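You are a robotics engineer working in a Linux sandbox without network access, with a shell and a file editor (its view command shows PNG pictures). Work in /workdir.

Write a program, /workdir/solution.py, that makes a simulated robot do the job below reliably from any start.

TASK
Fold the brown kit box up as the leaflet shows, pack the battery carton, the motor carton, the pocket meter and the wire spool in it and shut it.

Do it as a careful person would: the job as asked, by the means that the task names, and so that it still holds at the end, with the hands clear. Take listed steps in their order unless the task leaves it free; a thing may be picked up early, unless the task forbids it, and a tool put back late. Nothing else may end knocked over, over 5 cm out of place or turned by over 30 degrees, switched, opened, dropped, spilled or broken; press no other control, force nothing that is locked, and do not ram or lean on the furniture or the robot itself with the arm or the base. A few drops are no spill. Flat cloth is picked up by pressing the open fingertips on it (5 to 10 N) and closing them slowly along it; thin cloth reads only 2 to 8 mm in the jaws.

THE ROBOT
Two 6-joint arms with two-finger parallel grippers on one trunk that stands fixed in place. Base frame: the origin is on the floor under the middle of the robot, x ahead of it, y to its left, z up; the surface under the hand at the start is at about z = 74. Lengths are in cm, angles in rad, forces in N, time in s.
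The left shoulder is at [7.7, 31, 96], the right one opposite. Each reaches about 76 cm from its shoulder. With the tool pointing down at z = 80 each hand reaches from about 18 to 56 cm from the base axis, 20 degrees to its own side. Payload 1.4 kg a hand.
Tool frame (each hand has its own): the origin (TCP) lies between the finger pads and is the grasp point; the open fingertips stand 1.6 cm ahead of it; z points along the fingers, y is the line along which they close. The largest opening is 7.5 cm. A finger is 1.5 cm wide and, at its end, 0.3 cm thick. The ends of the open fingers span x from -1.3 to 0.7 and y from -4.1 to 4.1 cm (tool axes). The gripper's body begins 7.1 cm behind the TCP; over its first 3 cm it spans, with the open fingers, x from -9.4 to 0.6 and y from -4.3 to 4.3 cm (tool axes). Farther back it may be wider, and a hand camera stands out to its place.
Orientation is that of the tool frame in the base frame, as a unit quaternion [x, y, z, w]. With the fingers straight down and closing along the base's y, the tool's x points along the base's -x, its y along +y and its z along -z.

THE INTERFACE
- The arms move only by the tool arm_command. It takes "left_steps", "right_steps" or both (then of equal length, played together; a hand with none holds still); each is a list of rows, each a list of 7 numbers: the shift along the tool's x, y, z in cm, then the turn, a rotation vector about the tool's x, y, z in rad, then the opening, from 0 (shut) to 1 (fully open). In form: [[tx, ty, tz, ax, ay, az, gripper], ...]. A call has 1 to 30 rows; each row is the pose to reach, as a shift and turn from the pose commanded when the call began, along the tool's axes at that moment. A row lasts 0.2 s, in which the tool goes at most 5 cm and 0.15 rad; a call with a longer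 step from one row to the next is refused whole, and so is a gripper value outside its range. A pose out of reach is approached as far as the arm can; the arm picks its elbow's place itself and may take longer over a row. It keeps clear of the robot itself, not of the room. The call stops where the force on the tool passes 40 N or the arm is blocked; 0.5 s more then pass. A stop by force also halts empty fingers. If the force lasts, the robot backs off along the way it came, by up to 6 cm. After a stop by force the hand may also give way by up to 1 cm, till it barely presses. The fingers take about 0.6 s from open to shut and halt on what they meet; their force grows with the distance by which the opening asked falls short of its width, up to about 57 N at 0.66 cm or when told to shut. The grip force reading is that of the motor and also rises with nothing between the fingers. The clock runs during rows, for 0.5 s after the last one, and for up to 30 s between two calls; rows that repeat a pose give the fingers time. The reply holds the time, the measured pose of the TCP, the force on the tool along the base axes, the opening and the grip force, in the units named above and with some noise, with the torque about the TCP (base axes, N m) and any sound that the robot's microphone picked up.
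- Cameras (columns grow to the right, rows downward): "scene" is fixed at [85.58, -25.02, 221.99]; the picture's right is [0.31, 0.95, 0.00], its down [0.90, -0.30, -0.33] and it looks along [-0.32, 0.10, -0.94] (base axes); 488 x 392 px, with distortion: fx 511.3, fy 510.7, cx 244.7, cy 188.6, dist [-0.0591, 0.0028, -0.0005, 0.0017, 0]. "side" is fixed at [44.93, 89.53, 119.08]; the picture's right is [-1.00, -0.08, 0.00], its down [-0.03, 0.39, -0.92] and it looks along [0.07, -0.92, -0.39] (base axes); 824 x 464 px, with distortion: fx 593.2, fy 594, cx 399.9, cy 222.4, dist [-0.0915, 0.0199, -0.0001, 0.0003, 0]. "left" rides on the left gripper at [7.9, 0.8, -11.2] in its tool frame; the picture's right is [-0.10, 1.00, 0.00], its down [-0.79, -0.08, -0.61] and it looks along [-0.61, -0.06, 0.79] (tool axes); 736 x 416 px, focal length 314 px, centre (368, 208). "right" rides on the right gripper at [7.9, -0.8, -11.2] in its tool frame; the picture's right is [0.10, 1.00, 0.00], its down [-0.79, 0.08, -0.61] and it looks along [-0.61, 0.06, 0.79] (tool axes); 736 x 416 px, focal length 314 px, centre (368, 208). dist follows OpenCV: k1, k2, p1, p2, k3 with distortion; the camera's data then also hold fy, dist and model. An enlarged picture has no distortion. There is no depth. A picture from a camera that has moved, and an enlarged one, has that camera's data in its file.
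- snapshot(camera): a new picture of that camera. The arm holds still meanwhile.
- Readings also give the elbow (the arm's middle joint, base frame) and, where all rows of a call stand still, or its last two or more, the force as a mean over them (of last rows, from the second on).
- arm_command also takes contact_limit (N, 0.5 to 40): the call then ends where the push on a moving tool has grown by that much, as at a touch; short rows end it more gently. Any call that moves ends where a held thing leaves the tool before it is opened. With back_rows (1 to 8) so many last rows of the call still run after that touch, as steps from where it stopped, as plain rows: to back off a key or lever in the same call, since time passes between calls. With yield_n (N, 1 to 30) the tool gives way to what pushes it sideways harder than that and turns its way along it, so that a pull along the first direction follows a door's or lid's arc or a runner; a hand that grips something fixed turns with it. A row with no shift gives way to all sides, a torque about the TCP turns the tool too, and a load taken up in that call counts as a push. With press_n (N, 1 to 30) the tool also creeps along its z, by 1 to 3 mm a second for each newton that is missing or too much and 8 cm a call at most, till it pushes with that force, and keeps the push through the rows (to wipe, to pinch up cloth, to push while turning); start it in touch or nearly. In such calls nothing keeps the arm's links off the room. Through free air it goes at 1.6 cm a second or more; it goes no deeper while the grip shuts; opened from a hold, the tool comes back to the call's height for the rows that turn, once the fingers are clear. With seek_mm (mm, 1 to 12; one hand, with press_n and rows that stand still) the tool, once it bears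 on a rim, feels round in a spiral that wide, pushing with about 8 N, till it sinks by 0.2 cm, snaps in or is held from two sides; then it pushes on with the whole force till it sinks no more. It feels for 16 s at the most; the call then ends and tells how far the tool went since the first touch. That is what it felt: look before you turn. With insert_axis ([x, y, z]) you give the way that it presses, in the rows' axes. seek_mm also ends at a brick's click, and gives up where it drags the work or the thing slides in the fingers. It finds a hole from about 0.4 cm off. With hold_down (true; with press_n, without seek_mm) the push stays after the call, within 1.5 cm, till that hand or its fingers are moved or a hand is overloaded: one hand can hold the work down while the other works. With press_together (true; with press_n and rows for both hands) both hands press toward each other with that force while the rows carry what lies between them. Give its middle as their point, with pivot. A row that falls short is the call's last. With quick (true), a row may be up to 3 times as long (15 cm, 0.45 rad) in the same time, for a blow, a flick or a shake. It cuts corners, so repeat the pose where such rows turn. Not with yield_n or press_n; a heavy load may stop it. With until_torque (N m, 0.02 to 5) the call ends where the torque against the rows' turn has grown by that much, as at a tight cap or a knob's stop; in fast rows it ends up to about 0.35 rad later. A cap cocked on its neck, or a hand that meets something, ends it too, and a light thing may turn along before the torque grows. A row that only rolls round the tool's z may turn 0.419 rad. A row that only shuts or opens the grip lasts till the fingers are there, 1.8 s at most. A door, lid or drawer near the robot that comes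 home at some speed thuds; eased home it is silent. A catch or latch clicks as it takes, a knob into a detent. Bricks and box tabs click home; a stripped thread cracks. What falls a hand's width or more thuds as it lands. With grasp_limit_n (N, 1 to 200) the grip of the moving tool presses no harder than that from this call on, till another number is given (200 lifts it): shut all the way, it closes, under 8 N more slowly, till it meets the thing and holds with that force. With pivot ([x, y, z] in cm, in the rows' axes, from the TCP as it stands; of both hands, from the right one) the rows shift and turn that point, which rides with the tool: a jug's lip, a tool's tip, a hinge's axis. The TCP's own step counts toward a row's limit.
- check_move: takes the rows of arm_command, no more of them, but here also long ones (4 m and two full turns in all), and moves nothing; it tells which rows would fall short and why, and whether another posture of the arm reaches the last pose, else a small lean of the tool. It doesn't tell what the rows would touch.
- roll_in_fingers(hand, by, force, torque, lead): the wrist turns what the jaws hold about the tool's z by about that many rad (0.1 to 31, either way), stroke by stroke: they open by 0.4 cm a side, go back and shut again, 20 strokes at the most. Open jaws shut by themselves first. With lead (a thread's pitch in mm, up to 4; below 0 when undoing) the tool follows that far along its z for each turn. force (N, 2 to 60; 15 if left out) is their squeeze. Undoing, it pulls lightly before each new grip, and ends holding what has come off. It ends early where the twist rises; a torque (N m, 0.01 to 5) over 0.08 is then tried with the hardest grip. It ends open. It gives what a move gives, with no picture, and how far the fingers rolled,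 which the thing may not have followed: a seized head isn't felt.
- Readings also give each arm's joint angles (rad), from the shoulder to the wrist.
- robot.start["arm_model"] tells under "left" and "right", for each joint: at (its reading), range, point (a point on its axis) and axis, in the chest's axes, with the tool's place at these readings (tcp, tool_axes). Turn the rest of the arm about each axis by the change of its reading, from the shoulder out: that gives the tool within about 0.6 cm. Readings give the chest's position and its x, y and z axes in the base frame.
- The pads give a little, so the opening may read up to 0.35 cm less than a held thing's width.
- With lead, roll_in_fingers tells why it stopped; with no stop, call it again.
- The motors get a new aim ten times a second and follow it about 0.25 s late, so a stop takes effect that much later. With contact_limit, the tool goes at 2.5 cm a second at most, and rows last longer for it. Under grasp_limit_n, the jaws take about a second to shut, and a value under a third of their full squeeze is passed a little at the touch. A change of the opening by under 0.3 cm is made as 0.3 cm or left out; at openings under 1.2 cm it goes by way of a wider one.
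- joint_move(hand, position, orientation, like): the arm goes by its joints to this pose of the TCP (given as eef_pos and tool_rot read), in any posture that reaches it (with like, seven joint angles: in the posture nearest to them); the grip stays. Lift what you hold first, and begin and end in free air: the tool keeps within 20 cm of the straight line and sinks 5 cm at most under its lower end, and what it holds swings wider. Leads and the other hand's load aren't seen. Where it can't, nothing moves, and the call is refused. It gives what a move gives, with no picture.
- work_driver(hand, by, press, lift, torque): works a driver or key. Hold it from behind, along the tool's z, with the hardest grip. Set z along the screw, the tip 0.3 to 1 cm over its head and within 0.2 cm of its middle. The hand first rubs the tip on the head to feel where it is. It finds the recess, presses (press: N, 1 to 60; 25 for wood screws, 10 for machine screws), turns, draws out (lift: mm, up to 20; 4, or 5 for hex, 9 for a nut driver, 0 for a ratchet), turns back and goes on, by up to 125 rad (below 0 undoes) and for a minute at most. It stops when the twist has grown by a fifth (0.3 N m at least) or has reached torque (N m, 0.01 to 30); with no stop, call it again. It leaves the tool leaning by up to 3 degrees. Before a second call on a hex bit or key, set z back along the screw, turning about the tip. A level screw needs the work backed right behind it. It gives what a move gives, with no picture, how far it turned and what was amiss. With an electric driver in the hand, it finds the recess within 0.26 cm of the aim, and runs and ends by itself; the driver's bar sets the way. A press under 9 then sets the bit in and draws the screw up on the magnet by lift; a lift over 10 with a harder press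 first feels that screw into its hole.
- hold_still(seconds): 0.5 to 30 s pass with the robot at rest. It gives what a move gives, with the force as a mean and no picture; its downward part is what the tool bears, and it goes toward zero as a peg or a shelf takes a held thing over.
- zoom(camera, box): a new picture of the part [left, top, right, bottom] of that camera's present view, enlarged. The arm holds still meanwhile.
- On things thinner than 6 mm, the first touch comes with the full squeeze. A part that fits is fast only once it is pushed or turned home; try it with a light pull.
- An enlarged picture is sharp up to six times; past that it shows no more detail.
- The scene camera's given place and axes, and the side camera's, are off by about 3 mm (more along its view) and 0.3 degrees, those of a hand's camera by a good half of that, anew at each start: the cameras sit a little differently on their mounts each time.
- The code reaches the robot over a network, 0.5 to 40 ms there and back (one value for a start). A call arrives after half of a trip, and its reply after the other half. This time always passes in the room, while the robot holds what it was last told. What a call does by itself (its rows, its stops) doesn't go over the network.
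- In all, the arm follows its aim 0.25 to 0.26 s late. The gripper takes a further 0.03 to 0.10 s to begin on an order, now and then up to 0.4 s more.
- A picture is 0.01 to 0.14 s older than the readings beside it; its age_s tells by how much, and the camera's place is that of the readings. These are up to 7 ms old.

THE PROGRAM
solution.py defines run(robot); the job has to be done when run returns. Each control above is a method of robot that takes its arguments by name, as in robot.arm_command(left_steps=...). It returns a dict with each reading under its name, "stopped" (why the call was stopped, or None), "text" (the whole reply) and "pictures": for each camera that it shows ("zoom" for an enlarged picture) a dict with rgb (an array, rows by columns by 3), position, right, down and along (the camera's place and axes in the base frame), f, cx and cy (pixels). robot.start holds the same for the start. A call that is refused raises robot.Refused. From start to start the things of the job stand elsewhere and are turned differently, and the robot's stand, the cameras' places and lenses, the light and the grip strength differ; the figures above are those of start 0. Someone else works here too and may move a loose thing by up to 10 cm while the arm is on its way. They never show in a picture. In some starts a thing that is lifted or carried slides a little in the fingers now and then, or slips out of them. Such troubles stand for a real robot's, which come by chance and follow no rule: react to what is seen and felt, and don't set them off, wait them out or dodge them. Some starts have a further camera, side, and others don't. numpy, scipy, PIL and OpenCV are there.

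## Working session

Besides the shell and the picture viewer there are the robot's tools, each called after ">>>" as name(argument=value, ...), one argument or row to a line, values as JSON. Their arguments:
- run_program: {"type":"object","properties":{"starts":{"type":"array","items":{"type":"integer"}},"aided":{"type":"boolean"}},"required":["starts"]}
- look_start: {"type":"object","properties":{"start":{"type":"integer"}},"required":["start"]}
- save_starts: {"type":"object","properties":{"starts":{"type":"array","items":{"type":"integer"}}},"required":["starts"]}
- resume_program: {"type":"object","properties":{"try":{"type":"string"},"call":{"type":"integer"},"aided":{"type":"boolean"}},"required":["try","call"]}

Start 0 reads:
time_s: 0.0
left_eef_pos: [27.48, 45.01, 98.04]
left_tool_rot: [-0.001, 1.0, 0.007, 0.0]
left_contact_force: [0.4, 0.2, 0.1]
left_moment: [0.0, 0.01, 0.0]
left_finger_gap: 7.49
left_finger_force: 0.1
left_joint angles: [-0.52, 0.096, 0.0, 1.724, 1.314, 1.583, -0.518]
left_elbow: [9.9, 32.2, 122.3]
right_eef_pos: [35.72, -16.84, 95.22]
right_tool_rot: [0.001, 1.0, 0.003, 0.0]
right_contact_force: [-0.1, 0.6, -0.9]
right_moment: [0.01, 0.01, 0.01]
right_finger_gap: 7.49
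right_finger_force: 0.0
right_joint angles: [0.367, 0.363, 0.0, 1.504, 1.272, 1.566, 0.368]
right_elbow: [16.59, -25.9, 120.7]
chest position: [0.01, 0.0, 96.01]
chest axes: [[1.0, -0.0004, 0.0], [0.0004, 1.0, 0.0], [0.0, 0.0, 1.0]]
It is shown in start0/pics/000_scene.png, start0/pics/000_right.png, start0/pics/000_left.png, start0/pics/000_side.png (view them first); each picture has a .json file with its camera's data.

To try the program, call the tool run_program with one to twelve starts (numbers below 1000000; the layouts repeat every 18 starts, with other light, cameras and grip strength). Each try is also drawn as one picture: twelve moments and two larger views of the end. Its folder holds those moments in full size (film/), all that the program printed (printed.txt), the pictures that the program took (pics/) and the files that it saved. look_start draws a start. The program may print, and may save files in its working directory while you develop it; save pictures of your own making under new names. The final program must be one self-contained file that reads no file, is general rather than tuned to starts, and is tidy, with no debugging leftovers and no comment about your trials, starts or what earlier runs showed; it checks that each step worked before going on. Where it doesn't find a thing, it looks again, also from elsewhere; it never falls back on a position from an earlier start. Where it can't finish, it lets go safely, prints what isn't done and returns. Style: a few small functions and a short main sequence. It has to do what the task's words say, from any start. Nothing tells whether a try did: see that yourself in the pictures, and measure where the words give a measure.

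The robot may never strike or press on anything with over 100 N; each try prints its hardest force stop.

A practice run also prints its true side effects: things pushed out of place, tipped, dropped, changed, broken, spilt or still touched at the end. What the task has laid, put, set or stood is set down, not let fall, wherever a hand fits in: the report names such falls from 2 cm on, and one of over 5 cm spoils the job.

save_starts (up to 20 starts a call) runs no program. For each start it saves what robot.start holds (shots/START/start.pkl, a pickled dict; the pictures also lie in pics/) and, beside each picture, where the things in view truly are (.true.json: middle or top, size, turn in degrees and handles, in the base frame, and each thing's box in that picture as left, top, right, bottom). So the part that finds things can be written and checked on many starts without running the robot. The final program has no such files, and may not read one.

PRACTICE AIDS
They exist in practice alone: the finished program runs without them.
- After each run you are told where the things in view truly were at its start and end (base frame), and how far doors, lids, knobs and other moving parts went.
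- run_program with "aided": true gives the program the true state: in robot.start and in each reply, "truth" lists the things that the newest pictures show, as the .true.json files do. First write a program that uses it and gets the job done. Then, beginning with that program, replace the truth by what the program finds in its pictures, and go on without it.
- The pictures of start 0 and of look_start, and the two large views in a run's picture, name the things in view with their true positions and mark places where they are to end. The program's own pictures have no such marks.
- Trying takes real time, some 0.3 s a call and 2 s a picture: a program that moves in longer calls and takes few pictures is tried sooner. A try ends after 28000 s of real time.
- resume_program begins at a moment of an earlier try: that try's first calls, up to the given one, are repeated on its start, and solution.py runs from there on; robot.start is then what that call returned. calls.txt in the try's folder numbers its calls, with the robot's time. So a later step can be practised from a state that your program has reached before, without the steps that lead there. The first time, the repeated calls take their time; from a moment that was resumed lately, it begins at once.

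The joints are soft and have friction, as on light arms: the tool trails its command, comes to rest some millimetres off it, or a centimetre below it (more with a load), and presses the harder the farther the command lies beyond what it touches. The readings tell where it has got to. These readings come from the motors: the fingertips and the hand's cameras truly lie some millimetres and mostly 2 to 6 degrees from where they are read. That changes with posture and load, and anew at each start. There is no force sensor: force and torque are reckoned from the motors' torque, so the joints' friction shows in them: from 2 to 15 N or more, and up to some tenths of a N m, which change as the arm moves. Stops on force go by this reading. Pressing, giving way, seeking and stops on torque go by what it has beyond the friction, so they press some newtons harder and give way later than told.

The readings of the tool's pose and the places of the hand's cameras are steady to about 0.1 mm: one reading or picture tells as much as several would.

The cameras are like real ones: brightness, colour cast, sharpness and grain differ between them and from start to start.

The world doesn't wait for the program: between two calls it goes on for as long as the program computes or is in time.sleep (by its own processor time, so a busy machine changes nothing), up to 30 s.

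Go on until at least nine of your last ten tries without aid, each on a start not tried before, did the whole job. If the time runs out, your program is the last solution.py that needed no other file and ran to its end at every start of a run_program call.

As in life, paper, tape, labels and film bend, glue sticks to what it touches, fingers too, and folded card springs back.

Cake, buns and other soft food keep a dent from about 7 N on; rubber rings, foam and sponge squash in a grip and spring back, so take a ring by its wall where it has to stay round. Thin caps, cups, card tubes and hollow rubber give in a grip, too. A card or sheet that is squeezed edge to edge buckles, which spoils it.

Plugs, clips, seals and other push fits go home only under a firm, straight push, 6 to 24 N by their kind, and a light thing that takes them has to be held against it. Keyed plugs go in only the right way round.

```bash
cd /workdir; ls -laR . | head -50; nproc; free -g; python3 -V
```

```text
.:
total 16
drwxr-xr-x  4 agent agent 4096 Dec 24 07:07 .
drwxr-xr-x 22 root  root  4096 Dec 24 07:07 ..
drwxr-xr-x  2 agent agent 4096 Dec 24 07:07 pics
drwxr-xr-x  3 agent agent 4096 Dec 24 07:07 start0

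./pics:
total 8
drwxr-xr-x 2 agent agent 4096 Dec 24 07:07 .
drwxr-xr-x 4 agent agent 4096 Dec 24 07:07 ..

./start0:
total 12
drwxr-xr-x 3 agent agent 4096 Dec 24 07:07 .
drwxr-xr-x 4 agent agent 4096 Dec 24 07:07 ..
drwxr-xr-x 2 agent agent 4096 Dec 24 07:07 pics

./start0/pics:
total 1604
drwxr-xr-x 2 agent agent   4096 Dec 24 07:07 .
drwxr-xr-x 3 agent agent   4096 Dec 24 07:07 ..
-rw-r--r-- 1 agent agent    195 Jan  1  1970 000_left.json
-rw-r--r-- 1 agent agent 319133 Jan  1  1970 000_left.png
-rw-r--r-- 1 agent agent    195 Jan  1  1970 000_right.json
-rw-r--r-- 1 agent agent 466318 Jan  1  1970 000_right.png
-rw-r--r-- 1 agent agent    275 Jan  1  1970 000_scene.json
-rw-r--r-- 1 agent agent 280243 Jan  1  1970 000_scene.png
-rw-r--r-- 1 agent agent    275 Jan  1  1970 000_side.json
-rw-r--r-- 1 agent agent 548156 Jan  1  1970 000_side.png
2
               total        used        free      shared  buff/cache   available
Mem:               3           0           3           0           0           3
Swap:              0           0           0
Python 3.13.15
```

View /workdir/start0/pics/000_scene.png

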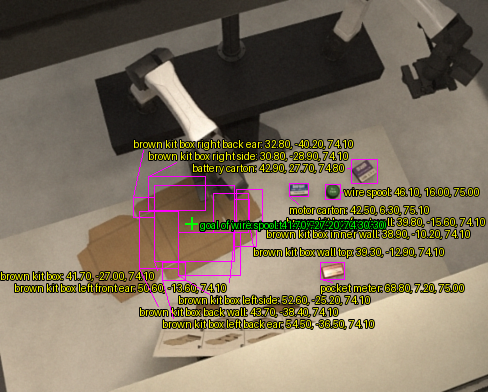

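View /workdir/start0/pics/000_right.png

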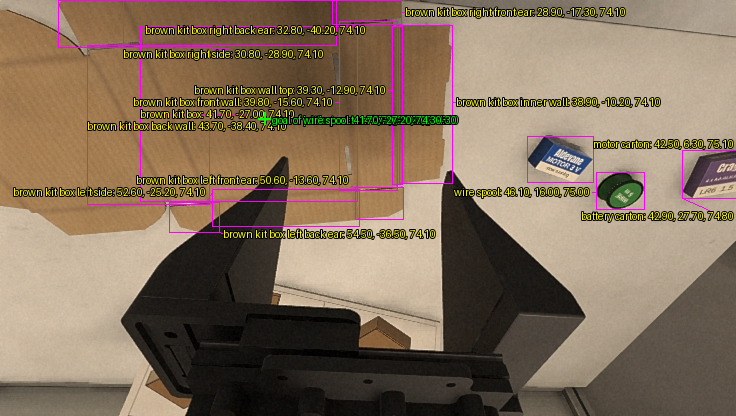

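View /workdir/start0/pics/000_left.png

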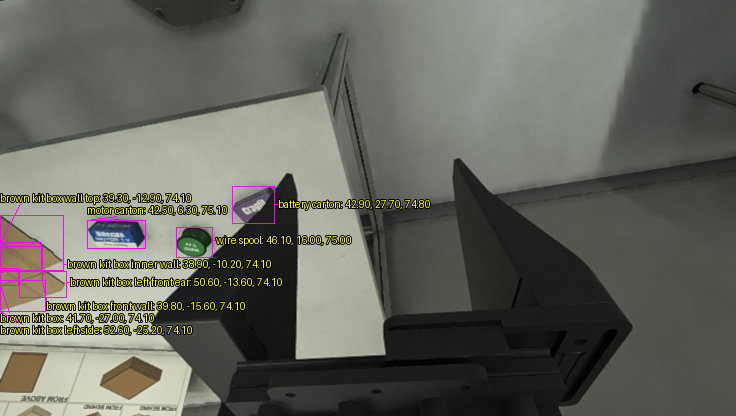

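View /workdir/start0/pics/000_side.png

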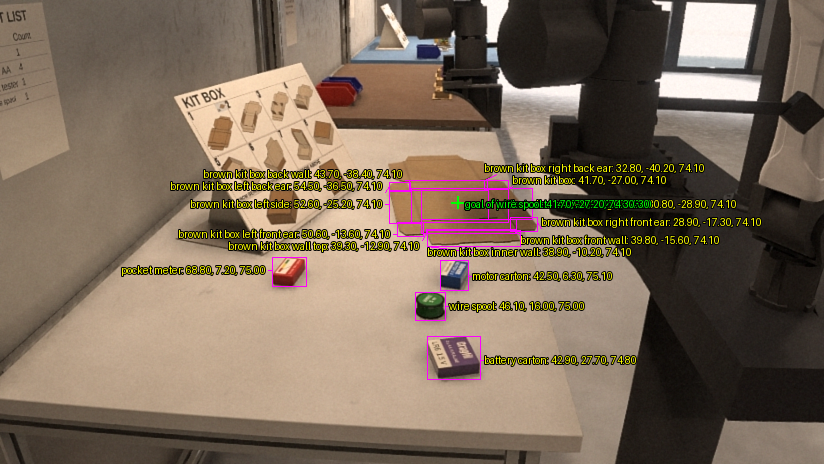

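>>> save_starts(
  starts=[0,1,2,3,4,5,6,7,8,9,10,11,12,13,14,15,16,17],
)

```text
shots/0: start.pkl, pics/000_scene.true.json, pics/000_right.true.json, pics/000_left.true.json, pics/000_side.true.json
shots/1: start.pkl, pics/000_scene.true.json, pics/000_right.true.json, pics/000_left.true.json, pics/000_side.true.json
shots/2: start.pkl, pics/000_scene.true.json, pics/000_right.true.json, pics/000_left.true.json, pics/000_side.true.json
shots/3: start.pkl, pics/000_scene.true.json, pics/000_right.true.json, pics/000_left.true.json, pics/000_side.true.json
shots/4: start.pkl, pics/000_scene.true.json, pics/000_right.true.json, pics/000_left.true.json, pics/000_side.true.json
shots/5: start.pkl, pics/000_scene.true.json, pics/000_right.true.json, pics/000_left.true.json, pics/000_side.true.json
shots/6: start.pkl, pics/000_scene.true.json, pics/000_right.true.json, pics/000_left.true.json, pics/000_side.true.json
shots/7: start.pkl, pics/000_scene.true.json, pics/000_right.true.json, pics/000_left.true.json, pics/000_side.true.json
shots/8: start.pkl, pics/000_scene.true.json, pics/000_right.true.json, pics/000_left.true.json, pics/000_side.true.json
shots/9: start.pkl, pics/000_scene.true.json, pics/000_right.true.json, pics/000_left.true.json, pics/000_side.true.json
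shots/10: start.pkl, pics/000_scene.true.json, pics/000_right.true.json, pics/000_left.true.json, pics/000_side.true.json
shots/11: start.pkl, pics/000_scene.true.json, pics/000_right.true.json, pics/000_left.true.json, pics/000_side.true.json
shots/12: start.pkl, pics/000_scene.true.json, pics/000_right.true.json, pics/000_left.true.json, pics/000_side.true.json
shots/13: start.pkl, pics/000_scene.true.json, pics/000_right.true.json, pics/000_left.true.json, pics/000_side.true.json
shots/14: start.pkl, pics/000_scene.true.json, pics/000_right.true.json, pics/000_left.true.json, pics/000_side.true.json
shots/15: start.pkl, pics/000_scene.true.json, pics/000_right.true.json, pics/000_left.true.json, pics/000_side.true.json
shots/16: start.pkl, pics/000_scene.true.json, pics/000_right.true.json, pics/000_left.true.json, pics/000_side.true.json
shots/17: start.pkl, pics/000_scene.true.json, pics/000_right.true.json, pics/000_left.true.json, pics/000_side.true.json
```

```bash
cd /workdir; cat start0/pics/*.json; ls -R shots | head -40; pip list 2>/dev/null
```

```text
{"position": [19.58, 45.62, 109.3], "right": [0.0954, 0.9953, 0.014], "down": [0.7862, -0.0839, 0.6122], "along": [0.6105, -0.0474, -0.7906], "f": 314.4, "cx": 368.0, "cy": 208.0, "age_s": 0.048}{"position": [27.87, -17.56, 106.35], "right": [-0.0961, 0.9954, 0.0053], "down": [0.7868, 0.0727, 0.613], "along": [0.6098, 0.0631, -0.7901], "f": 314.4, "cx": 368.0, "cy": 208.0, "age_s": 0.02}{"position": [85.58, -25.02, 221.99], "right": [0.3137, 0.9495, 0.0], "down": [0.8954, -0.2959, -0.3326], "along": [-0.3158, 0.1044, -0.9431], "f": 511.3, "cx": 244.7, "cy": 188.6, "fy": 510.7, "dist": [-0.0591, 0.0028, -0.0005, 0.0017, 0], "model": "radial", "age_s": 0.026}{"position": [44.93, 89.53, 119.08], "right": [-0.9971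, -0.0762, 0.0], "down": [-0.0297, 0.3884, -0.921], "along": [0.0702, -0.9183, -0.3896], "f": 593.2, "cx": 399.9, "cy": 222.4, "fy": 594.0, "dist": [-0.0915, 0.0199, -0.0001, 0.0003, 0], "model": "radial", "age_s": 0.027}shots:
0
1
10
11
12
13
14
15
16
17
2
3
4
5
6
7
8
9

shots/0:
pics
start.pkl

shots/0/pics:
000_left.json
000_left.png
000_left.true.json
000_right.json
000_right.png
000_right.true.json
000_scene.json
000_scene.png
000_scene.true.json
000_side.json
000_side.png
000_side.true.json

shots/1:
pics
```

```bash
cd /workdir; python3 -c "
import json
for c in ['scene']:
    d=json.load(open(f'shots/0/pics/000_{c}.true.json'))
    print(json.dumps(d)[:9000])
import pickle
s=pickle.load(open('shots/0/start.pkl','rb'))
for k,v in s.items():
    if k=='pictures':
        for c,p in v.items(): print(c,{a:(b if a!='rgb' else b.shape) for a,b in p.items()})
    else: print(k,v)
import numpy,scipy,cv2,PIL
print(numpy.__version__,scipy.__version__,cv2.__version__,PIL.__version__)
"; python3 -c "import matplotlib" ; python3 -c "import mujoco"; which gcc g++
```

```text
{"time_s": 0.0, "things": [{"name": "brown kit box", "centre": [41.7, -27.0, 74.1], "size": [17.3, 18.3, 0.3], "yaw": -170.0, "tilt": 0, "foot_top_z": [74.0, 74.3], "box": [154, 185, 234, 261]}, {"name": "battery carton", "centre": [42.9, 27.7, 74.8], "size": [5.9, 5.2, 1.6], "yaw": 105.0, "tilt": 0, "foot_top_z": [74.0, 75.6], "box": [351, 159, 377, 183]}, {"name": "brown kit box inside", "top": [41.7, -27.2, 74.3], "size": [14.6, 14.6], "yaw": -170.0}, {"name": "motor carton", "centre": [42.5, 6.3, 75.1], "size": [5.5, 3.2, 2.2], "yaw": 75.0, "tilt": 0, "foot_top_z": [74.0, 76.2], "box": [289, 183, 308, 196]}, {"name": "pocket meter", "centre": [68.8, 7.2, 75.0], "size": [6.2, 3.4, 2.0], "yaw": -96.0,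 "tilt": 0, "foot_top_z": [74.0, 76.0], "box": [320, 262, 344, 279]}, {"name": "wire spool", "centre": [46.1, 16.0, 75.0], "size": [4.2, 4.2, 2.1], "yaw": -116.0, "tilt": 0, "foot_top_z": [74.0, 76.1], "box": [325, 184, 340, 199]}, {"name": "brown kit box front wall", "centre": [39.8, -15.6, 74.1], "moves": "turns", "axis": [0.99, 0.17, 0.0], "pivot": [40.2, -18.0, 74.1], "now": -0.0, "shut_open": [90.0, 0.0], "box": [213, 193, 248, 232]}, {"name": "brown kit box wall top", "centre": [39.3, -12.9, 74.1], "moves": "turns", "axis": [0.99, 0.17, 0.0], "pivot": [39.4, -13.3, 74.1], "now": -0.0, "shut_open": [90.0, 0.0], "box": [234, 199, 249, 224]}, {"name": "brown kit box right front ear", "centre": [28.9, -17.3, 74.1], "handles": [[28.9, -15.0, 74.1]], "moves": "turns", "axis": [0.99, 0.17, 0.0], "pivot": [29.3, -20.2, 74.1], "now": -0.0, "shut_open": [90.0, 0.0]}, {"name": "brown kit box inner wall", "centre": [38.9, -10.2, 74.1], "handles": [[38.6, -8.7, 74.1]], "moves": "turns", "axis": [0.99, 0.17, 0.0], "pivot": [39.3, -12.6, 74.1], "now": 0.0, "shut_open": [90.0, 0.0], "box": [236, 189, 262, 223]}, {"name": "brown kit box right side", "centre": [30.8, -28.9, 74.1], "moves": "turns", "axis": [-0.17, 0.99, 0.0], "pivot": [33.2, -28.5, 74.1], "now": 0.0, "shut_open": [90.0, 0.0], "box": [148, 176, 205, 210]}, {"name": "brown kit box left front ear", "centre": [50.6, -13.6, 74.1], "handles": [[49.3, -11.5, 74.1]], "moves": "turns", "axis": [0.99, 0.17, 0.0], "pivot": [51.2, -16.5, 74.1], "now": -0.0, "shut_open": [90.0, 0.0], "box": [233, 225, 256, 246]}, {"name": "brown kit box left side", "centre": [52.6, -25.2, 74.1], "moves": "turns", "axis": [0.17, -0.99, 0.0], "pivot": [50.2, -25.6, 74.1], "now": 0.0, "shut_open": [90.0, 0.0], "box": [178, 232, 240, 275]}, {"name":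 "brown kit box back wall", "centre": [43.7, -38.4, 74.1], "moves": "turns", "axis": [-0.99, -0.17, 0.0], "pivot": [43.3, -36.0, 74.1], "now": -0.0, "shut_open": [90.0, 0.0], "box": [139, 211, 178, 268]}, {"name": "brown kit box right back ear", "centre": [32.8, -40.2, 74.1], "handles": [[33.5, -42.2, 74.1]], "moves": "turns", "axis": [-0.99, -0.17, 0.0], "pivot": [32.2, -37.6, 74.1], "now": 0.0, "shut_open": [90.0, 0.0], "box": [133, 197, 154, 217]}, {"name": "brown kit box left back ear", "centre": [54.5, -36.5, 74.1], "handles": [[53.9, -38.7, 74.1]], "moves": "turns", "axis": [-0.99, -0.17, 0.0], "pivot": [54.2, -33.8, 74.1], "now": 0.0, "shut_open": [90.0, 0.0], "box": [162, 262, 185, 280]}]}
stopped None
text time_s: 0.0
left_eef_pos: [27.48, 45.01, 98.04]
left_tool_rot: [-0.001, 1.0, 0.007, 0.0]
left_contact_force: [0.4, 0.2, 0.1]
left_moment: [0.0, 0.01, 0.0]
left_finger_gap: 7.49
left_finger_force: 0.1
left_joint angles: [-0.52, 0.096, 0.0, 1.724, 1.314, 1.583, -0.518]
left_elbow: [9.9, 32.2, 122.3]
right_eef_pos: [35.72, -16.84, 95.22]
right_tool_rot: [0.001, 1.0, 0.003, 0.0]
right_contact_force: [-0.1, 0.6, -0.9]
right_moment: [0.01, 0.01, 0.01]
right_finger_gap: 7.49
right_finger_force: 0.0
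right_joint angles: [0.367, 0.363, 0.0, 1.504, 1.272, 1.566, 0.368]
right_elbow: [16.59, -25.9, 120.7]
chest position: [0.01, 0.0, 96.01]
chest axes: [[1.0, -0.0004, 0.0], [0.0004, 1.0, 0.0], [0.0, 0.0, 1.0]]
time_s 0.0
left_eef_pos [27.48, 45.01, 98.04]
left_tool_rot [-0.001, 1.0, 0.007, 0.0]
left_contact_force [0.4, 0.2, 0.1]
left_moment [0.0, 0.01, 0.0]
left_finger_gap 7.49
left_finger_force 0.1
left_joint angles [-0.52, 0.096, 0.0, 1.724, 1.314, 1.583, -0.518]
left_elbow [9.9, 32.2, 122.3]
right_eef_pos [35.72, -16.84, 95.22]
right_tool_rot [0.001, 1.0, 0.003, 0.0]
right_contact_force [-0.1, 0.6, -0.9]
right_moment [0.01, 0.01, 0.01]
right_finger_gap 7.49
right_finger_force 0.0
right_joint angles [0.367, 0.363, 0.0, 1.504, 1.272, 1.566, 0.368]
right_elbow [16.59, -25.9, 120.7]
chest position [0.01, 0.0, 96.01]
chest axes [[1.0, -0.0004, 0.0], [0.0004, 1.0, 0.0], [0.0, 0.0, 1.0]]
scene {'position': array([ 85.58, -25.02, 221.99]), 'right': array([0.3137, 0.9495, 0.    ]), 'down': array([ 0.8954, -0.2959, -0.3326]), 'along': array([-0.3158,  0.1044, -0.9431]), 'f': 511.3, 'cx': 244.7, 'cy': 188.6, 'fy': 510.7, 'dist': array([-0.0591,  0.0028, -0.0005,  0.0017,  0.    ]), 'model': 'radial', 'age_s': 0.026, 'rgb': (392, 488, 3)}
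right {'position': array([ 27.87, -17.56, 106.35]), 'right': array([-0.0961,  0.9954,  0.0053]), 'down': array([0.7868, 0.0727, 0.613 ]), 'along': array([ 0.6098,  0.0631, -0.7901]), 'f': 314.4, 'cx': 368.0, 'cy': 208.0, 'age_s': 0.02, 'rgb': (416, 736, 3)}
left {'position': array([ 19.58,  45.62, 109.3 ]), 'right': array([0.0954, 0.9953, 0.014 ]), 'down': array([ 0.7862, -0.0839,  0.6122]), 'along': array([ 0.6105, -0.0474, -0.7906]), 'f': 314.4, 'cx': 368.0, 'cy': 208.0, 'age_s': 0.048, 'rgb': (416, 736, 3)}
side {'position': array([ 44.93,  89.53, 119.08]), 'right': array([-0.9971, -0.0762,  0.    ]), 'down': array([-0.0297,  0.3884, -0.921 ]), 'along': array([ 0.0702, -0.9183, -0.3896]), 'f': 593.2, 'cx': 399.9, 'cy': 222.4, 'fy': 594.0, 'dist': array([-0.0915,  0.0199, -0.0001,  0.0003,  0.    ]), 'model': 'radial', 'age_s': 0.027, 'rgb': (464, 824, 3)}
arm_model {'left': {'at': [-0.51958, 0.09529, 0.0, 1.72421, 1.31458, 1.58232, -0.51766], 'range': [[-2.58309, 3.01942], [-1.53589, 2.05949], [0.0, 0.0], [0.03491, 3.05433], [-1.53589, 1.53589], [0.03491, 3.10669], [-2.05949, 2.05949]], 'point': [[6.0, 30.0, -4.09], [7.74, 30.99, 0.0], [7.74, 30.99, 0.0], [9.92, 32.24, 26.28], [31.82, 44.76, 26.06], [35.29, 46.75, 18.69], [31.86, 44.84, 15.13]], 'axis': [[0.0, 0.0, -1.0], [-0.4964, 0.8681, 0.0], [0.0, 0.0, 0.0], [-0.4964, 0.8681, 0.0], [-0.4964, 0.8681, 0.0], [0.868, 0.4964, 0.0073], [-0.0007, -0.0136, 0.9999]], 'slides': [False, False, False, False, False, False, False], 'tcp': [27.47, 45.01, 2.03], 'tool_axes': [[-1.0, -0.0019, -0.0007], [-0.0019, 0.9999, 0.0136], [0.0007, 0.0136, -0.9999]]}, 'right': {'at': [0.36617, 0.36285, 0.0, 1.50447, 1.27287, 1.56556, 0.36757], 'range': [[-2.58309, 3.01942], [-1.53589, 2.05949], [0.0, 0.0], [0.03491, 3.05433], [-1.53589, 1.53589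], [0.03491, 3.10669], [-2.05949, 2.05949]], 'point': [[6.0, -30.0, -4.09], [7.87, -29.28, 0.0], [7.87, -29.28, 0.0], [16.61, -25.93, 24.68], [40.13, -16.91, 23.26], [43.83, -15.5, 15.87], [40.14, -16.89, 12.33]], 'axis': [[0.0, 0.0, 1.0], [-0.358, 0.9337, 0.0], [0.0, 0.0, 0.0], [-0.358, 0.9337, 0.0], [-0.358, 0.9337, 0.0], [-0.9337, -0.358, -0.0014], [-0.0005, 0.0054, -1.0]], 'slides': [False, False, False, False, False, False, False], 'tcp': [35.73, -16.82, -0.77], 'tool_axes': [[-1.0, 0.0015, 0.0006], [0.0015, 1.0, 0.0054], [-0.0005, 0.0054, -1.0]]}}
2.3.5 1.16.1 4.12.0 12.3.0Traceback (most recent call last):
  File "<string>", line 1, in <module>
    import matplotlib
ModuleNotFoundError: No module named 'matplotlib'
which: no gcc in (/usr/local/sbin:/usr/local/bin:/usr/sbin:/usr/bin:/sbin:/bin)
which: no g++ in (/usr/local/sbin:/usr/local/bin:/usr/sbin:/usr/bin:/sbin:/bin)
```

```bash
cd /workdir; mkdir -p tmp; python3 -c "
import cv2,numpy as np
for name,r in (('a',range(0,9)),('b',range(9,18))):
    ims=[cv2.imread(f'shots/{i}/pics/000_scene.png') for i in r]
    print([i.shape for i in ims])
    ims=[cv2.resize(i,(488,392)) for i in ims]
    cv2.imwrite(f'tmp/scenes_{name}.png',np.vstack([np.hstack(ims[k*3:k*3+3]) for k in range(3)]))
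"
```

```text
[(392, 488, 3), (392, 488, 3), (392, 488, 3), (392, 488, 3), (392, 488, 3), (392, 488, 3), (392, 488, 3), (392, 488, 3), (392, 488, 3)]
[(392, 488, 3), (392, 488, 3), (392, 488, 3), (392, 488, 3), (392, 488, 3), (392, 488, 3), (392, 488, 3), (392, 488, 3), (392, 488, 3)]
```

View /workdir/tmp/scenes_a.png

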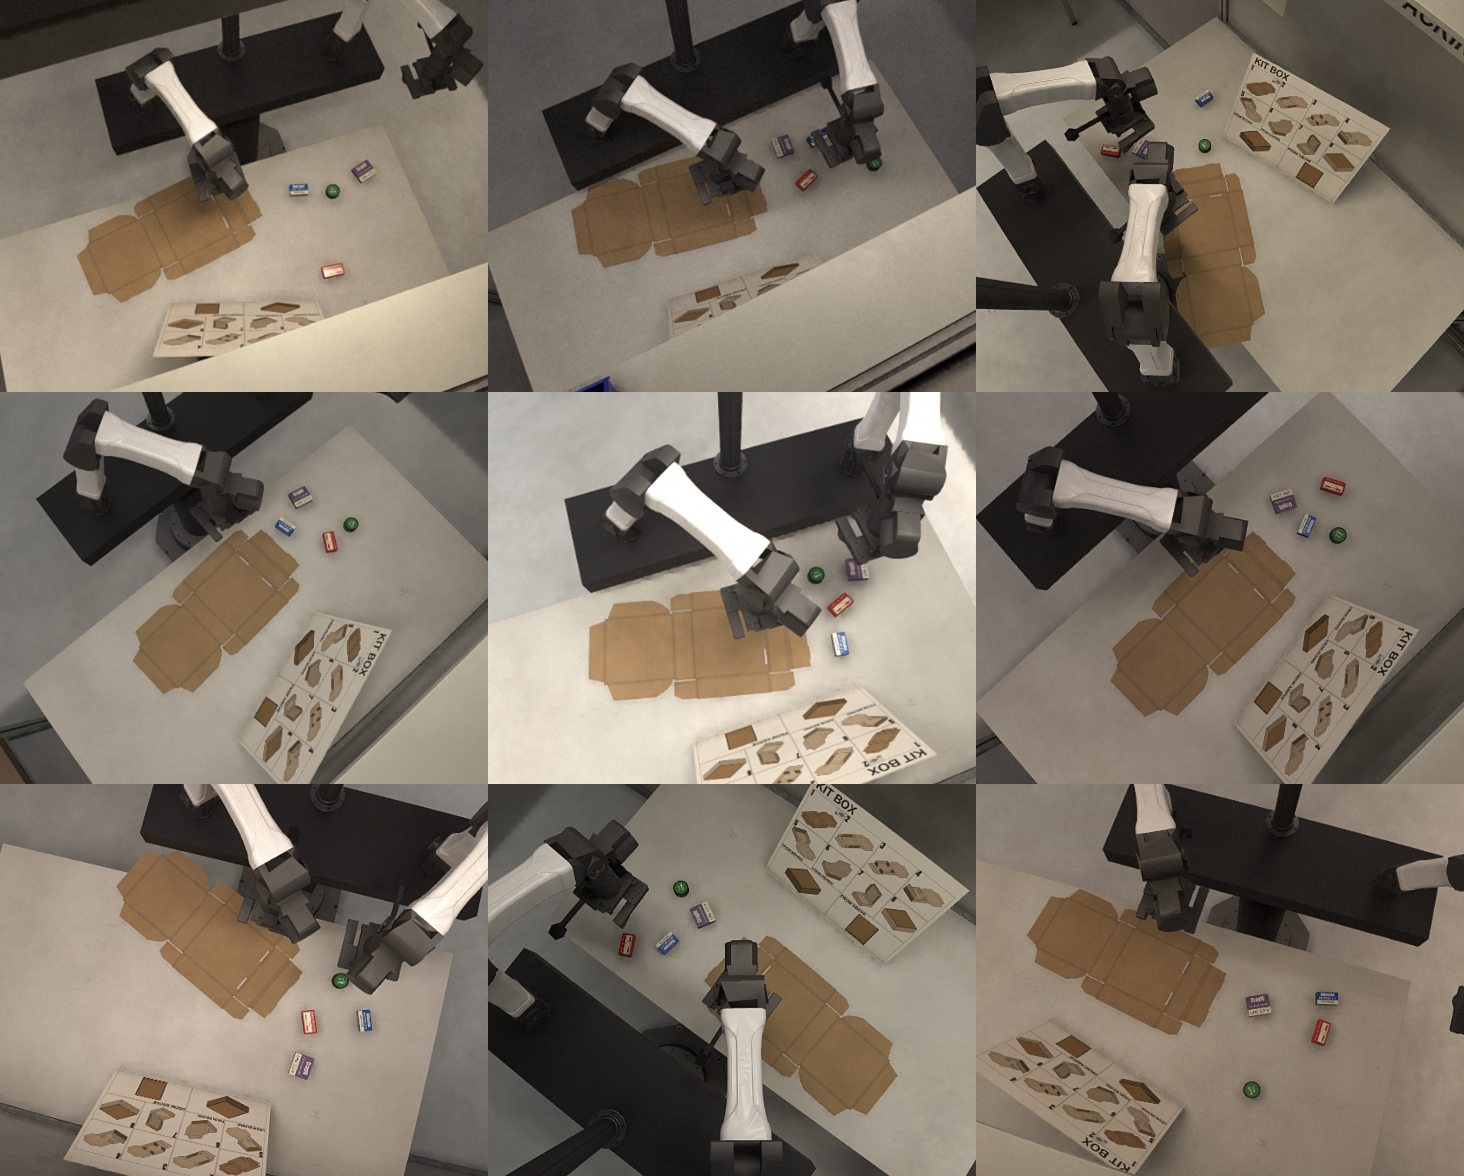

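View /workdir/tmp/scenes_b.png

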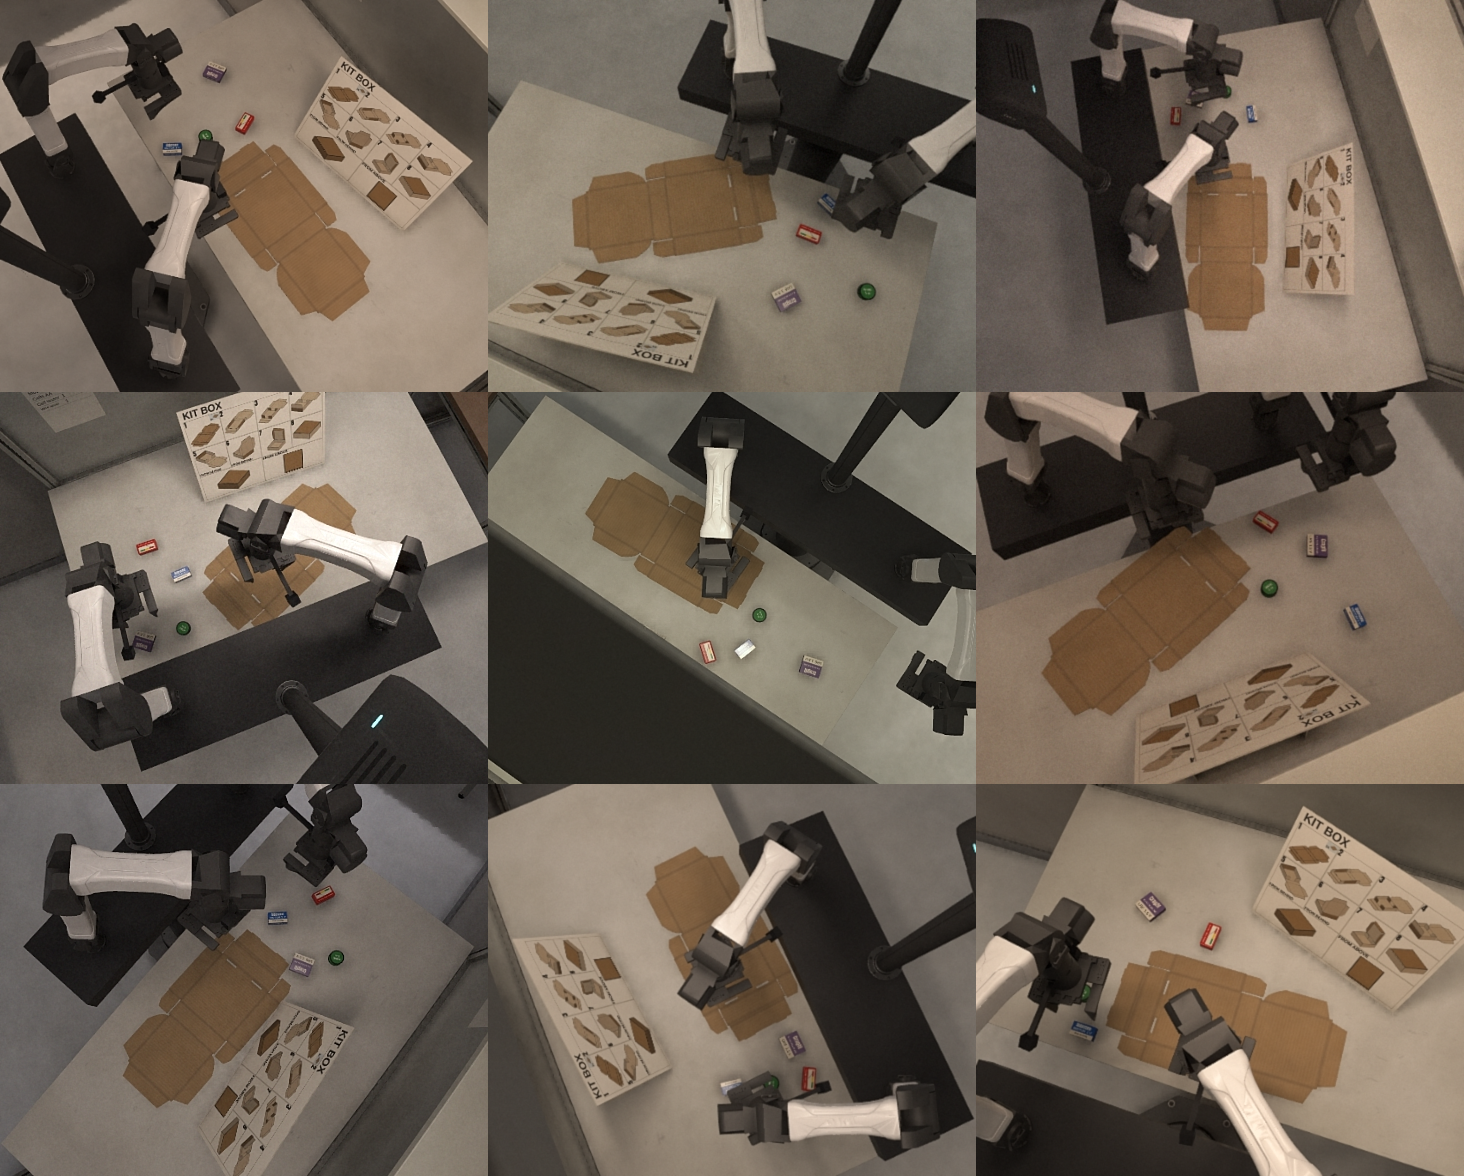

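```bash
cd /workdir; python3 -c "
import json
for i in range(18):
    d={}
    for c in ['scene','left','right','side']:
        try:
            for t in json.load(open(f'shots/{i}/pics/000_{c}.true.json'))['things']: d[t['name']]=t
        except FileNotFoundError: print('no',c)
    print(i,' | '.join(f\"{n[:14]} {t['centre']} {t['size']} {t['yaw']}\" for n,t in d.items() if 'yaw' in t and 'centre' in t))
    if i==0: print(list(d))
"
```

```text
0 brown kit box [41.7, -27.0, 74.1] [17.3, 18.3, 0.3] -170.0 | battery carton [42.9, 27.7, 74.8] [5.9, 5.2, 1.6] 105.0 | motor carton [42.5, 6.3, 75.1] [5.5, 3.2, 2.2] 75.0 | pocket meter [68.8, 7.2, 75.0] [6.2, 3.4, 2.0] -96.0 | wire spool [46.1, 16.0, 75.0] [4.2, 4.2, 2.1] -116.0
['brown kit box', 'battery carton', 'brown kit box inside', 'motor carton', 'pocket meter', 'wire spool', 'brown kit box front wall', 'brown kit box wall top', 'brown kit box right front ear', 'brown kit box inner wall', 'brown kit box right side', 'brown kit box left front ear', 'brown kit box left side', 'brown kit box back wall', 'brown kit box right back ear', 'brown kit box left back ear']
1 brown kit box [32.0, -14.7, 74.1] [17.3, 18.3, 0.3] 169.0 | battery carton [28.2, 15.5, 74.8] [5.9, 5.2, 1.6] -8.0 | motor carton [30.6, 25.7, 75.1] [5.5, 3.2, 2.2] 96.0 | pocket meter [40.6, 16.7, 75.0] [6.2, 3.4, 2.0] -72.0 | wire spool [44.7, 36.9, 75.0] [4.2, 4.2, 2.1] 178.0
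2 brown kit box [38.2, -5.9, 74.1] [17.3, 18.3, 0.3] 150.0 | battery carton [38.7, 26.8, 74.8] [5.9, 5.2, 1.6] -158.0 | motor carton [66.0, 28.5, 75.1] [5.5, 3.2, 2.2] 178.0 | pocket meter [30.0, 33.0, 75.0] [6.2, 3.4, 2.0] -50.0 | wire spool [54.7, 14.3, 75.0] [4.2, 4.2, 2.1] 92.0
3 brown kit box [48.1, -15.3, 74.1] [17.3, 18.3, 0.3] -175.0 | battery carton [38.4, 19.2, 74.8] [5.9, 5.2, 1.6] 78.0 | motor carton [42.7, 9.0, 75.1] [5.5, 3.2, 2.2] -166.0 | pocket meter [55.1, 16.1, 75.0] [6.2, 3.4, 2.0] 149.0 | wire spool [55.1, 24.9, 75.0] [4.2, 4.2, 2.1] -73.0
4 brown kit box [37.3, -13.9, 74.1] [17.3, 18.3, 0.3] 167.0 | battery carton [29.8, 24.0, 74.8] [5.9, 5.2, 1.6] 165.0 | motor carton [46.8, 11.7, 75.1] [5.5, 3.2, 2.2] -11.0 | pocket meter [37.5, 15.8, 75.0] [6.2, 3.4, 2.0] -69.0 | wire spool [28.1, 12.9, 75.0] [4.2, 4.2, 2.1] -84.0
5 brown kit box [49.1, -12.3, 74.1] [17.3, 18.3, 0.3] -178.0 | battery carton [40.0, 18.1, 74.8] [5.9, 5.2, 1.6] -115.0 | motor carton [49.0, 18.0, 75.1] [5.5, 3.2, 2.2] -66.0 | pocket meter [46.0, 30.8, 75.0] [6.2, 3.4, 2.0] -150.0 | wire spool [56.6, 22.4, 75.0] [4.2, 4.2, 2.1] 13.0
6 brown kit box [38.2, -15.1, 74.1] [17.3, 18.3, 0.3] 154.0 | battery carton [63.7, 11.1, 74.8] [5.9, 5.2, 1.6] -6.0 | motor carton [48.0, 24.5, 75.1] [5.5, 3.2, 2.2] 20.0 | pocket meter [51.9, 10.3, 75.0] [6.2, 3.4, 2.0] -159.0 | wire spool [39.2, 15.9, 75.0] [4.2, 4.2, 2.1] -79.0
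7 brown kit box [43.0, -15.8, 74.1] [17.3, 18.3, 0.3] 175.0 | battery carton [51.0, 15.2, 74.8] [5.9, 5.2, 1.6] 61.0 | motor carton [39.0, 18.0, 75.1] [5.5, 3.2, 2.2] 171.0 | pocket meter [32.2, 26.7, 75.0] [6.2, 3.4, 2.0] -153.0 | wire spool [53.5, 24.5, 75.0] [4.2, 4.2, 2.1] -118.0
8 brown kit box [41.1, -23.4, 74.1] [17.3, 18.3, 0.3] 171.0 | battery carton [42.4, 7.3, 74.8] [5.9, 5.2, 1.6] 116.0 | motor carton [35.6, 24.0, 75.1] [5.5, 3.2, 2.2] 104.0 | pocket meter [44.7, 24.7, 75.0] [6.2, 3.4, 2.0] -3.0 | wire spool [63.6, 11.4, 75.0] [4.2, 4.2, 2.1] -143.0
9 brown kit box [50.0, -6.9, 74.1] [17.3, 18.3, 0.3] -176.0 | battery carton [59.3, 39.2, 74.8] [5.9, 5.2, 1.6] 123.0 | motor carton [35.0, 23.3, 75.1] [5.5, 3.2, 2.2] -31.0 | pocket meter [57.6, 18.9, 75.0] [6.2, 3.4, 2.0] 28.0 | wire spool [45.3, 21.3, 75.0] [4.2, 4.2, 2.1] 89.0
10 brown kit box [40.9, -27.3, 74.1] [17.3, 18.3, 0.3] -150.0 | battery carton [57.0, 2.2, 74.8] [5.9, 5.2, 1.6] -44.0 | motor carton [30.0, 5.4, 75.1] [5.5, 3.2, 2.2] 64.0 | pocket meter [39.5, 2.7, 75.0] [6.2, 3.4, 2.0] -92.0 | wire spool [48.7, 20.9, 75.0] [4.2, 4.2, 2.1] 106.0
11 brown kit box [33.2, -18.1, 74.1] [17.3, 18.3, 0.3] 168.0 | battery carton [31.3, 26.1, 74.8] [5.9, 5.2, 1.6] -29.0 | motor carton [49.2, 16.4, 75.1] [5.5, 3.2, 2.2] 85.0 | pocket meter [23.2, 21.0, 75.0] [6.2, 3.4, 2.0] -104.0 | wire spool [42.1, 26.5, 75.0] [4.2, 4.2, 2.1] -67.0
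12 brown kit box [32.1, -8.0, 74.1] [17.3, 18.3, 0.3] -158.0 | battery carton [24.7, 34.5, 74.8] [5.9, 5.2, 1.6] 53.0 | motor carton [39.7, 16.9, 75.1] [5.5, 3.2, 2.2] -88.0 | pocket meter [52.0, 24.2, 75.0] [6.2, 3.4, 2.0] 88.0 | wire spool [23.9, 21.9, 75.0] [4.2, 4.2, 2.1] 40.0
13 brown kit box [34.2, -22.4, 74.1] [17.3, 18.3, 0.3] -177.0 | battery carton [43.1, 24.6, 74.8] [5.9, 5.2, 1.6] -74.0 | motor carton [49.6, 5.6, 75.1] [5.5, 3.2, 2.2] 162.0 | pocket meter [56.4, -2.9, 75.0] [6.2, 3.4, 2.0] 51.0 | wire spool [39.0, 3.7, 75.0] [4.2, 4.2, 2.1] 50.0
14 brown kit box [38.2, -7.8, 74.1] [17.3, 18.3, 0.3] -159.0 | battery carton [39.5, 31.1, 74.8] [5.9, 5.2, 1.6] -26.0 | motor carton [60.0, 31.3, 75.1] [5.5, 3.2, 2.2] -1.0 | pocket meter [28.5, 21.5, 75.0] [6.2, 3.4, 2.0] -147.0 | wire spool [45.6, 15.0, 75.0] [4.2, 4.2, 2.1] 102.0
15 brown kit box [40.6, -18.7, 74.1] [17.3, 18.3, 0.3] 178.0 | battery carton [52.1, 2.3, 74.8] [5.9, 5.2, 1.6] -162.0 | motor carton [38.0, 8.8, 75.1] [5.5, 3.2, 2.2] 42.0 | pocket meter [44.1, 23.1, 75.0] [6.2, 3.4, 2.0] 67.0 | wire spool [58.5, 10.2, 75.0] [4.2, 4.2, 2.1] -153.0
16 brown kit box [29.8, -16.7, 74.1] [17.3, 18.3, 0.3] -176.0 | battery carton [23.9, 9.4, 74.8] [5.9, 5.2, 1.6] 91.0 | motor carton [43.0, 13.0, 75.1] [5.5, 3.2, 2.2] -10.0 | pocket meter [23.7, 19.3, 75.0] [6.2, 3.4, 2.0] 61.0 | wire spool [33.2, 16.3, 75.0] [4.2, 4.2, 2.1] -122.0
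17 brown kit box [40.8, 5.0, 74.1] [17.3, 18.3, 0.3] -178.0 | battery carton [63.6, 24.4, 74.8] [5.9, 5.2, 1.6] -121.0 | motor carton [29.4, 28.1, 75.1] [5.5, 3.2, 2.2] -89.0 | pocket meter [60.7, 7.6, 75.0] [6.2, 3.4, 2.0] 176.0 | wire spool [37.8, 31.6, 75.0] [4.2, 4.2, 2.1] 59.0
```

```bash
cd /workdir; cat > solution.py <<'EOF'
import numpy as np, cv2, json
def run(robot):
    print(json.dumps(robot.start.get('truth')))
    print(list(robot.start))
    r=robot.zoom(camera='scene', box=[240,20,420,210])
    print(r['text'])
    print({k:(v if k!='rgb' else v.shape) for k,v in r['pictures']['zoom'].items()})
    robot.zoom(camera='scene', box=[250,60,340,140])
    robot.zoom(camera='scene', box=[320,90,420,170])
    robot.zoom(camera='scene', box=[250,110,340,190])
    robot.zoom(camera='scene', box=[310,130,400,210])
    r=robot.snapshot(camera='side')
    print(r['text'])
EOF
```

```text
(no output)
```

>>> run_program(
  starts=[2],
  aided=true,
)

```text
start 2: the program ran to its end; ended at 0 s after 6 calls; force stops 0; side effects: none; picture: runs/002_start2/film.png
truly, at the start (base frame, cm): brown kit box middle [38.2, -5.9, 74.1], turned 150.0 degrees; battery carton middle [38.7, 26.8, 74.8], turned -158.0 degrees; brown kit box inside top [38.1, -6.0, 74.3], turned 150.0 degrees; motor carton middle [66.0, 28.5, 75.1], turned 178.0 degrees; pocket meter middle [30.0, 33.0, 75.0], turned -50.0 degrees; wire spool middle [54.7, 14.3, 75.0], turned 92.0 degrees; brown kit box right side middle [28.5, -0.4, 74.1], turned to 0.0 degrees (shut 90.0, open 0.0); brown kit box right back ear middle [22.9, -10.4, 74.1], turned to 0.0 degrees (shut 90.0, open 0.0); brown kit box right front ear middle [34.4, 9.8, 74.1], turned to -0.0 degrees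 (shut 90.0, open 0.0); brown kit box back wall middle [32.4, -15.9, 74.1], turned to -0.0 degrees (shut 90.0, open 0.0); brown kit box front wall middle [43.9, 4.2, 74.1], turned to -0.0 degrees (shut 90.0, open 0.0); brown kit box wall top middle [45.3, 6.6, 74.1], turned to -0.0 degrees (shut 90.0, open 0.0); brown kit box inner wall middle [46.6, 8.9, 74.1], turned to -0.0 degrees (shut 90.0, open 0.0); brown kit box right lid wing middle [18.0, -20.8, 74.1], turned to 0.0 degrees (shut 90.0, open 0.0); brown kit box left side middle [47.8, -11.3, 74.1], turned to 0.0 degrees (shut 90.0, open 0.0); brown kit box lid middle [27.0, -25.5, 74.1], turned to 0.0 degrees (shut 90.0, open 0.0)
truly, at the end (base frame, cm): brown kit box middle [38.2, -5.9, 74.1], turned 150.0 degrees; battery carton middle [38.7, 26.8, 74.8], turned -158.0 degrees; brown kit box inside top [38.1, -6.0, 74.3], turned 150.0 degrees; motor carton middle [66.0, 28.5, 75.1], turned 178.0 degrees; pocket meter middle [30.0, 33.0, 75.0], turned -50.0 degrees; wire spool middle [54.7, 14.3, 75.0], turned 92.0 degrees; brown kit box right side middle [28.5, -0.4, 74.1], turned to 0.0 degrees (shut 90.0, open 0.0); brown kit box right back ear middle [22.9, -10.4, 74.1], turned to 0.0 degrees (shut 90.0, open 0.0); brown kit box right front ear middle [34.4, 9.8, 74.1], turned to -0.0 degrees (shut 90.0, open 0.0); brown kit box back wall middle [32.4, -15.9, 74.1], turned to -0.0 degrees (shut 90.0, open 0.0); brown kit box front wall middle [43.9, 4.2, 74.1], turned to -0.0 degrees (shut 90.0, open 0.0); brown kit box wall top middle [45.3, 6.6, 74.1], turned to -0.0 degrees (shut 90.0, open 0.0); brown kit box inner wall middle [46.6, 8.9, 74.1], turned to -0.0 degrees (shut 90.0, open 0.0);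 brown kit box right lid wing middle [18.0, -20.8, 74.1], turned to 0.0 degrees (shut 90.0, open 0.0); brown kit box left side middle [47.8, -11.3, 74.1], turned to 0.0 degrees (shut 90.0, open 0.0); brown kit box lid middle [27.0, -25.5, 74.1], turned to 0.0 degrees (shut 90.0, open 0.0)
truly, parts that move: brown kit box right side turns from 90 (shut) to 0 (open) degrees: 0 at the start, 0 to 0 on the way, 0 at the end; brown kit box right back ear turns from 90 (shut) to 0 (open) degrees: 0 at the start, 0 to 0 on the way, 0 at the end; brown kit box right front ear turns from 90 (shut) to 0 (open) degrees: -0 at the start, -0 to -0 on the way, -0 at the end; brown kit box back wall turns from 90 (shut) to 0 (open) degrees: -0 at the start, -0 to -0 on the way, -0 at the end; brown kit box front wall turns from 90 (shut) to 0 (open) degrees: -0 at the start, -0 to -0 on the way, -0 at the end; brown kit box wall top turns from 90 (shut) to 0 (open) degrees: -0 at the start, -0 to -0 on the way, -0 at the end; brown kit box inner wall turns from 90 (shut) to 0 (open) degrees: -0 at the start, -0 to -0 on the way, -0 at the end; brown kit box right lid wing turns from 90 (shut) to 0 (open) degrees: 0 at the start, 0 to 0 on the way, 0 at the end
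ow": 0.0, "shut_open": [90.0, 0.0]}, {"name": "brown kit box right back ear", "centre": [22.9, -10.4, 74.1], "handles": [[22.2, -12.4, 74.1]], "moves": "turns", "axis": [-0.87, 0.5, 0.0], "pivot": [24.1, -8.0, 74.1], "now": 0.0, "shut_open": [90.0, 0.0]}, {"name": "brown kit box right front ear", "centre": [34.4, 9.8, 74.1], "handles": [[35.9, 11.6, 74.1]], "moves": "turns", "axis": [0.87, -0.5, 0.0], "pivot": [32.9, 7.3, 74.1], "now": -0.0, "shut_open": [90.0, 0.0]}, {"name": "brown kit box back wall", "centre": [32.4, -15.9, 74.1], "moves": "turns", "axis": [-0.87, 0.5, 0.0], "pivot": [33.6, -13.8, 74.1], "now": -0.0, "shut_open": [90.0, 0.0]}, {"name": "brown kit box front wall", "centre": [43.9, 4.2, 74.1], "moves": "turns", "axis": [0.87, -0.5, 0.0], "pivot": [42.7, 2.1, 74.1], "now": -0.0, "shut_open": [90.0, 0.0]}, {"name": "brown kit box wall top", "centre": [45.3, 6.6, 74.1], "moves": "turns", "axis": [0.87, -0.5, 0.0], "pivot": [45.1, 6.3, 74.1], "now": -0.0, "shut_open": [90.0, 0.0]}, {"name": "brown kit box inner wall", "centre": [46.6, 8.9, 74.1], "handles": [[47.4, 10.3, 74.1]], "moves": "turns", "axis": [0.87, -0.5, 0.0], "pivot": [45.4, 6.9, 74.1], "now": -0.0, "shut_open": [90.0, 0.0]}, {"name": "brown kit box right lid wing", "centre": [18.0, -20.8, 74.1], "handles": [[16.4, -21.1, 74.1]], "moves": "turns", "axis": [0.5, 0.87, 0.0], "pivot": [19.8, -21.5, 74.1], "now": 0.0, "shut_open": [90.0, 0.0]}, {"name": "brown kit box left side", "centre": [47.8, -11.3, 74.1], "moves": "turns", "axis": [-0.5, -0.87, 0.0], "pivot": [45.7, -10.1, 74.1], "now": 0.0, "shut_open": [90.0, 0.0]}, {"name": "brown kit box lid", "centre": [27.0, -25.5, 74.1], "moves": "turns", "axis": [-0.87, 0.5, 0.0], "pivot": [31.2, -18.0, 74.1], "now": 0.0, "shut_open": [90.0, 0.0]}]
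['stopped', 'text', 'time_s', 'left_eef_pos', 'left_tool_rot', 'left_contact_force', 'left_moment', 'left_finger_gap', 'left_finger_force', 'left_joint angles', 'left_elbow', 'right_eef_pos', 'right_tool_rot', 'right_contact_force', 'right_moment', 'right_finger_gap', 'right_finger_force', 'right_joint angles', 'right_elbow', 'chest position', 'chest axes', 'truth', 'pictures', 'arm_model']
2.01 times; it has an f, cx and cy of its own
{'position': array([ 24.86, -28.19, 181.81]), 'right': array([ 0.7617, -0.6479,  0.    ]), 'down': array([-0.6111, -0.7184, -0.3325]), 'along': array([ 0.2154,  0.2532, -0.9431]), 'f': 719.6, 'cx': 68.3, 'cy': 347.8, 'age_s': 0.098, 'rgb': (392, 488, 3)}
taken
```

```bash
cd /workdir; ls -R runs/002_start2; cat runs/002_start2/calls.txt; python3 -c "
import cv2,glob,numpy as np
f=sorted(glob.glob('runs/002_start2/pics/*zoom*.png'));print(f)
ims=[cv2.imread(x) for x in f]
ims=[cv2.resize(i,None,fx=1.6,fy=1.6,interpolation=cv2.INTER_CUBIC) for i in ims]
cv2.imwrite('tmp/a.png',np.vstack([np.hstack(ims[1:3]),np.hstack(ims[3:5])]))
cv2.imwrite('tmp/b.png',ims[0])
"
```

```text
runs/002_start2:
calls.txt
film
film.png
pics
printed.txt
solution.py

runs/002_start2/film:
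00_0s.png
01_0s.png
02_0s.png
03_0s.png
04_0s.png
05_0s.png
06_0s.png
07_0s.png
08_0s.png
09_0s.png
10_0s.png
11_0s.png

runs/002_start2/pics:
000_left.json
000_left.png
000_right.json
000_right.png
000_scene.json
000_scene.png
000_side.json
000_side.png
001_zoom.json
001_zoom.png
002_zoom.json
002_zoom.png
003_zoom.json
003_zoom.png
004_zoom.json
004_zoom.png
005_zoom.json
005_zoom.png
006_side.json
006_side.png
1 0.1 s zoom
2 0.1 s zoom
3 0.1 s zoom
4 0.1 s zoom
5 0.2 s zoom
6 0.2 s snapshot
['runs/002_start2/pics/001_zoom.png', 'runs/002_start2/pics/002_zoom.png', 'runs/002_start2/pics/003_zoom.png', 'runs/002_start2/pics/004_zoom.png', 'runs/002_start2/pics/005_zoom.png']
```

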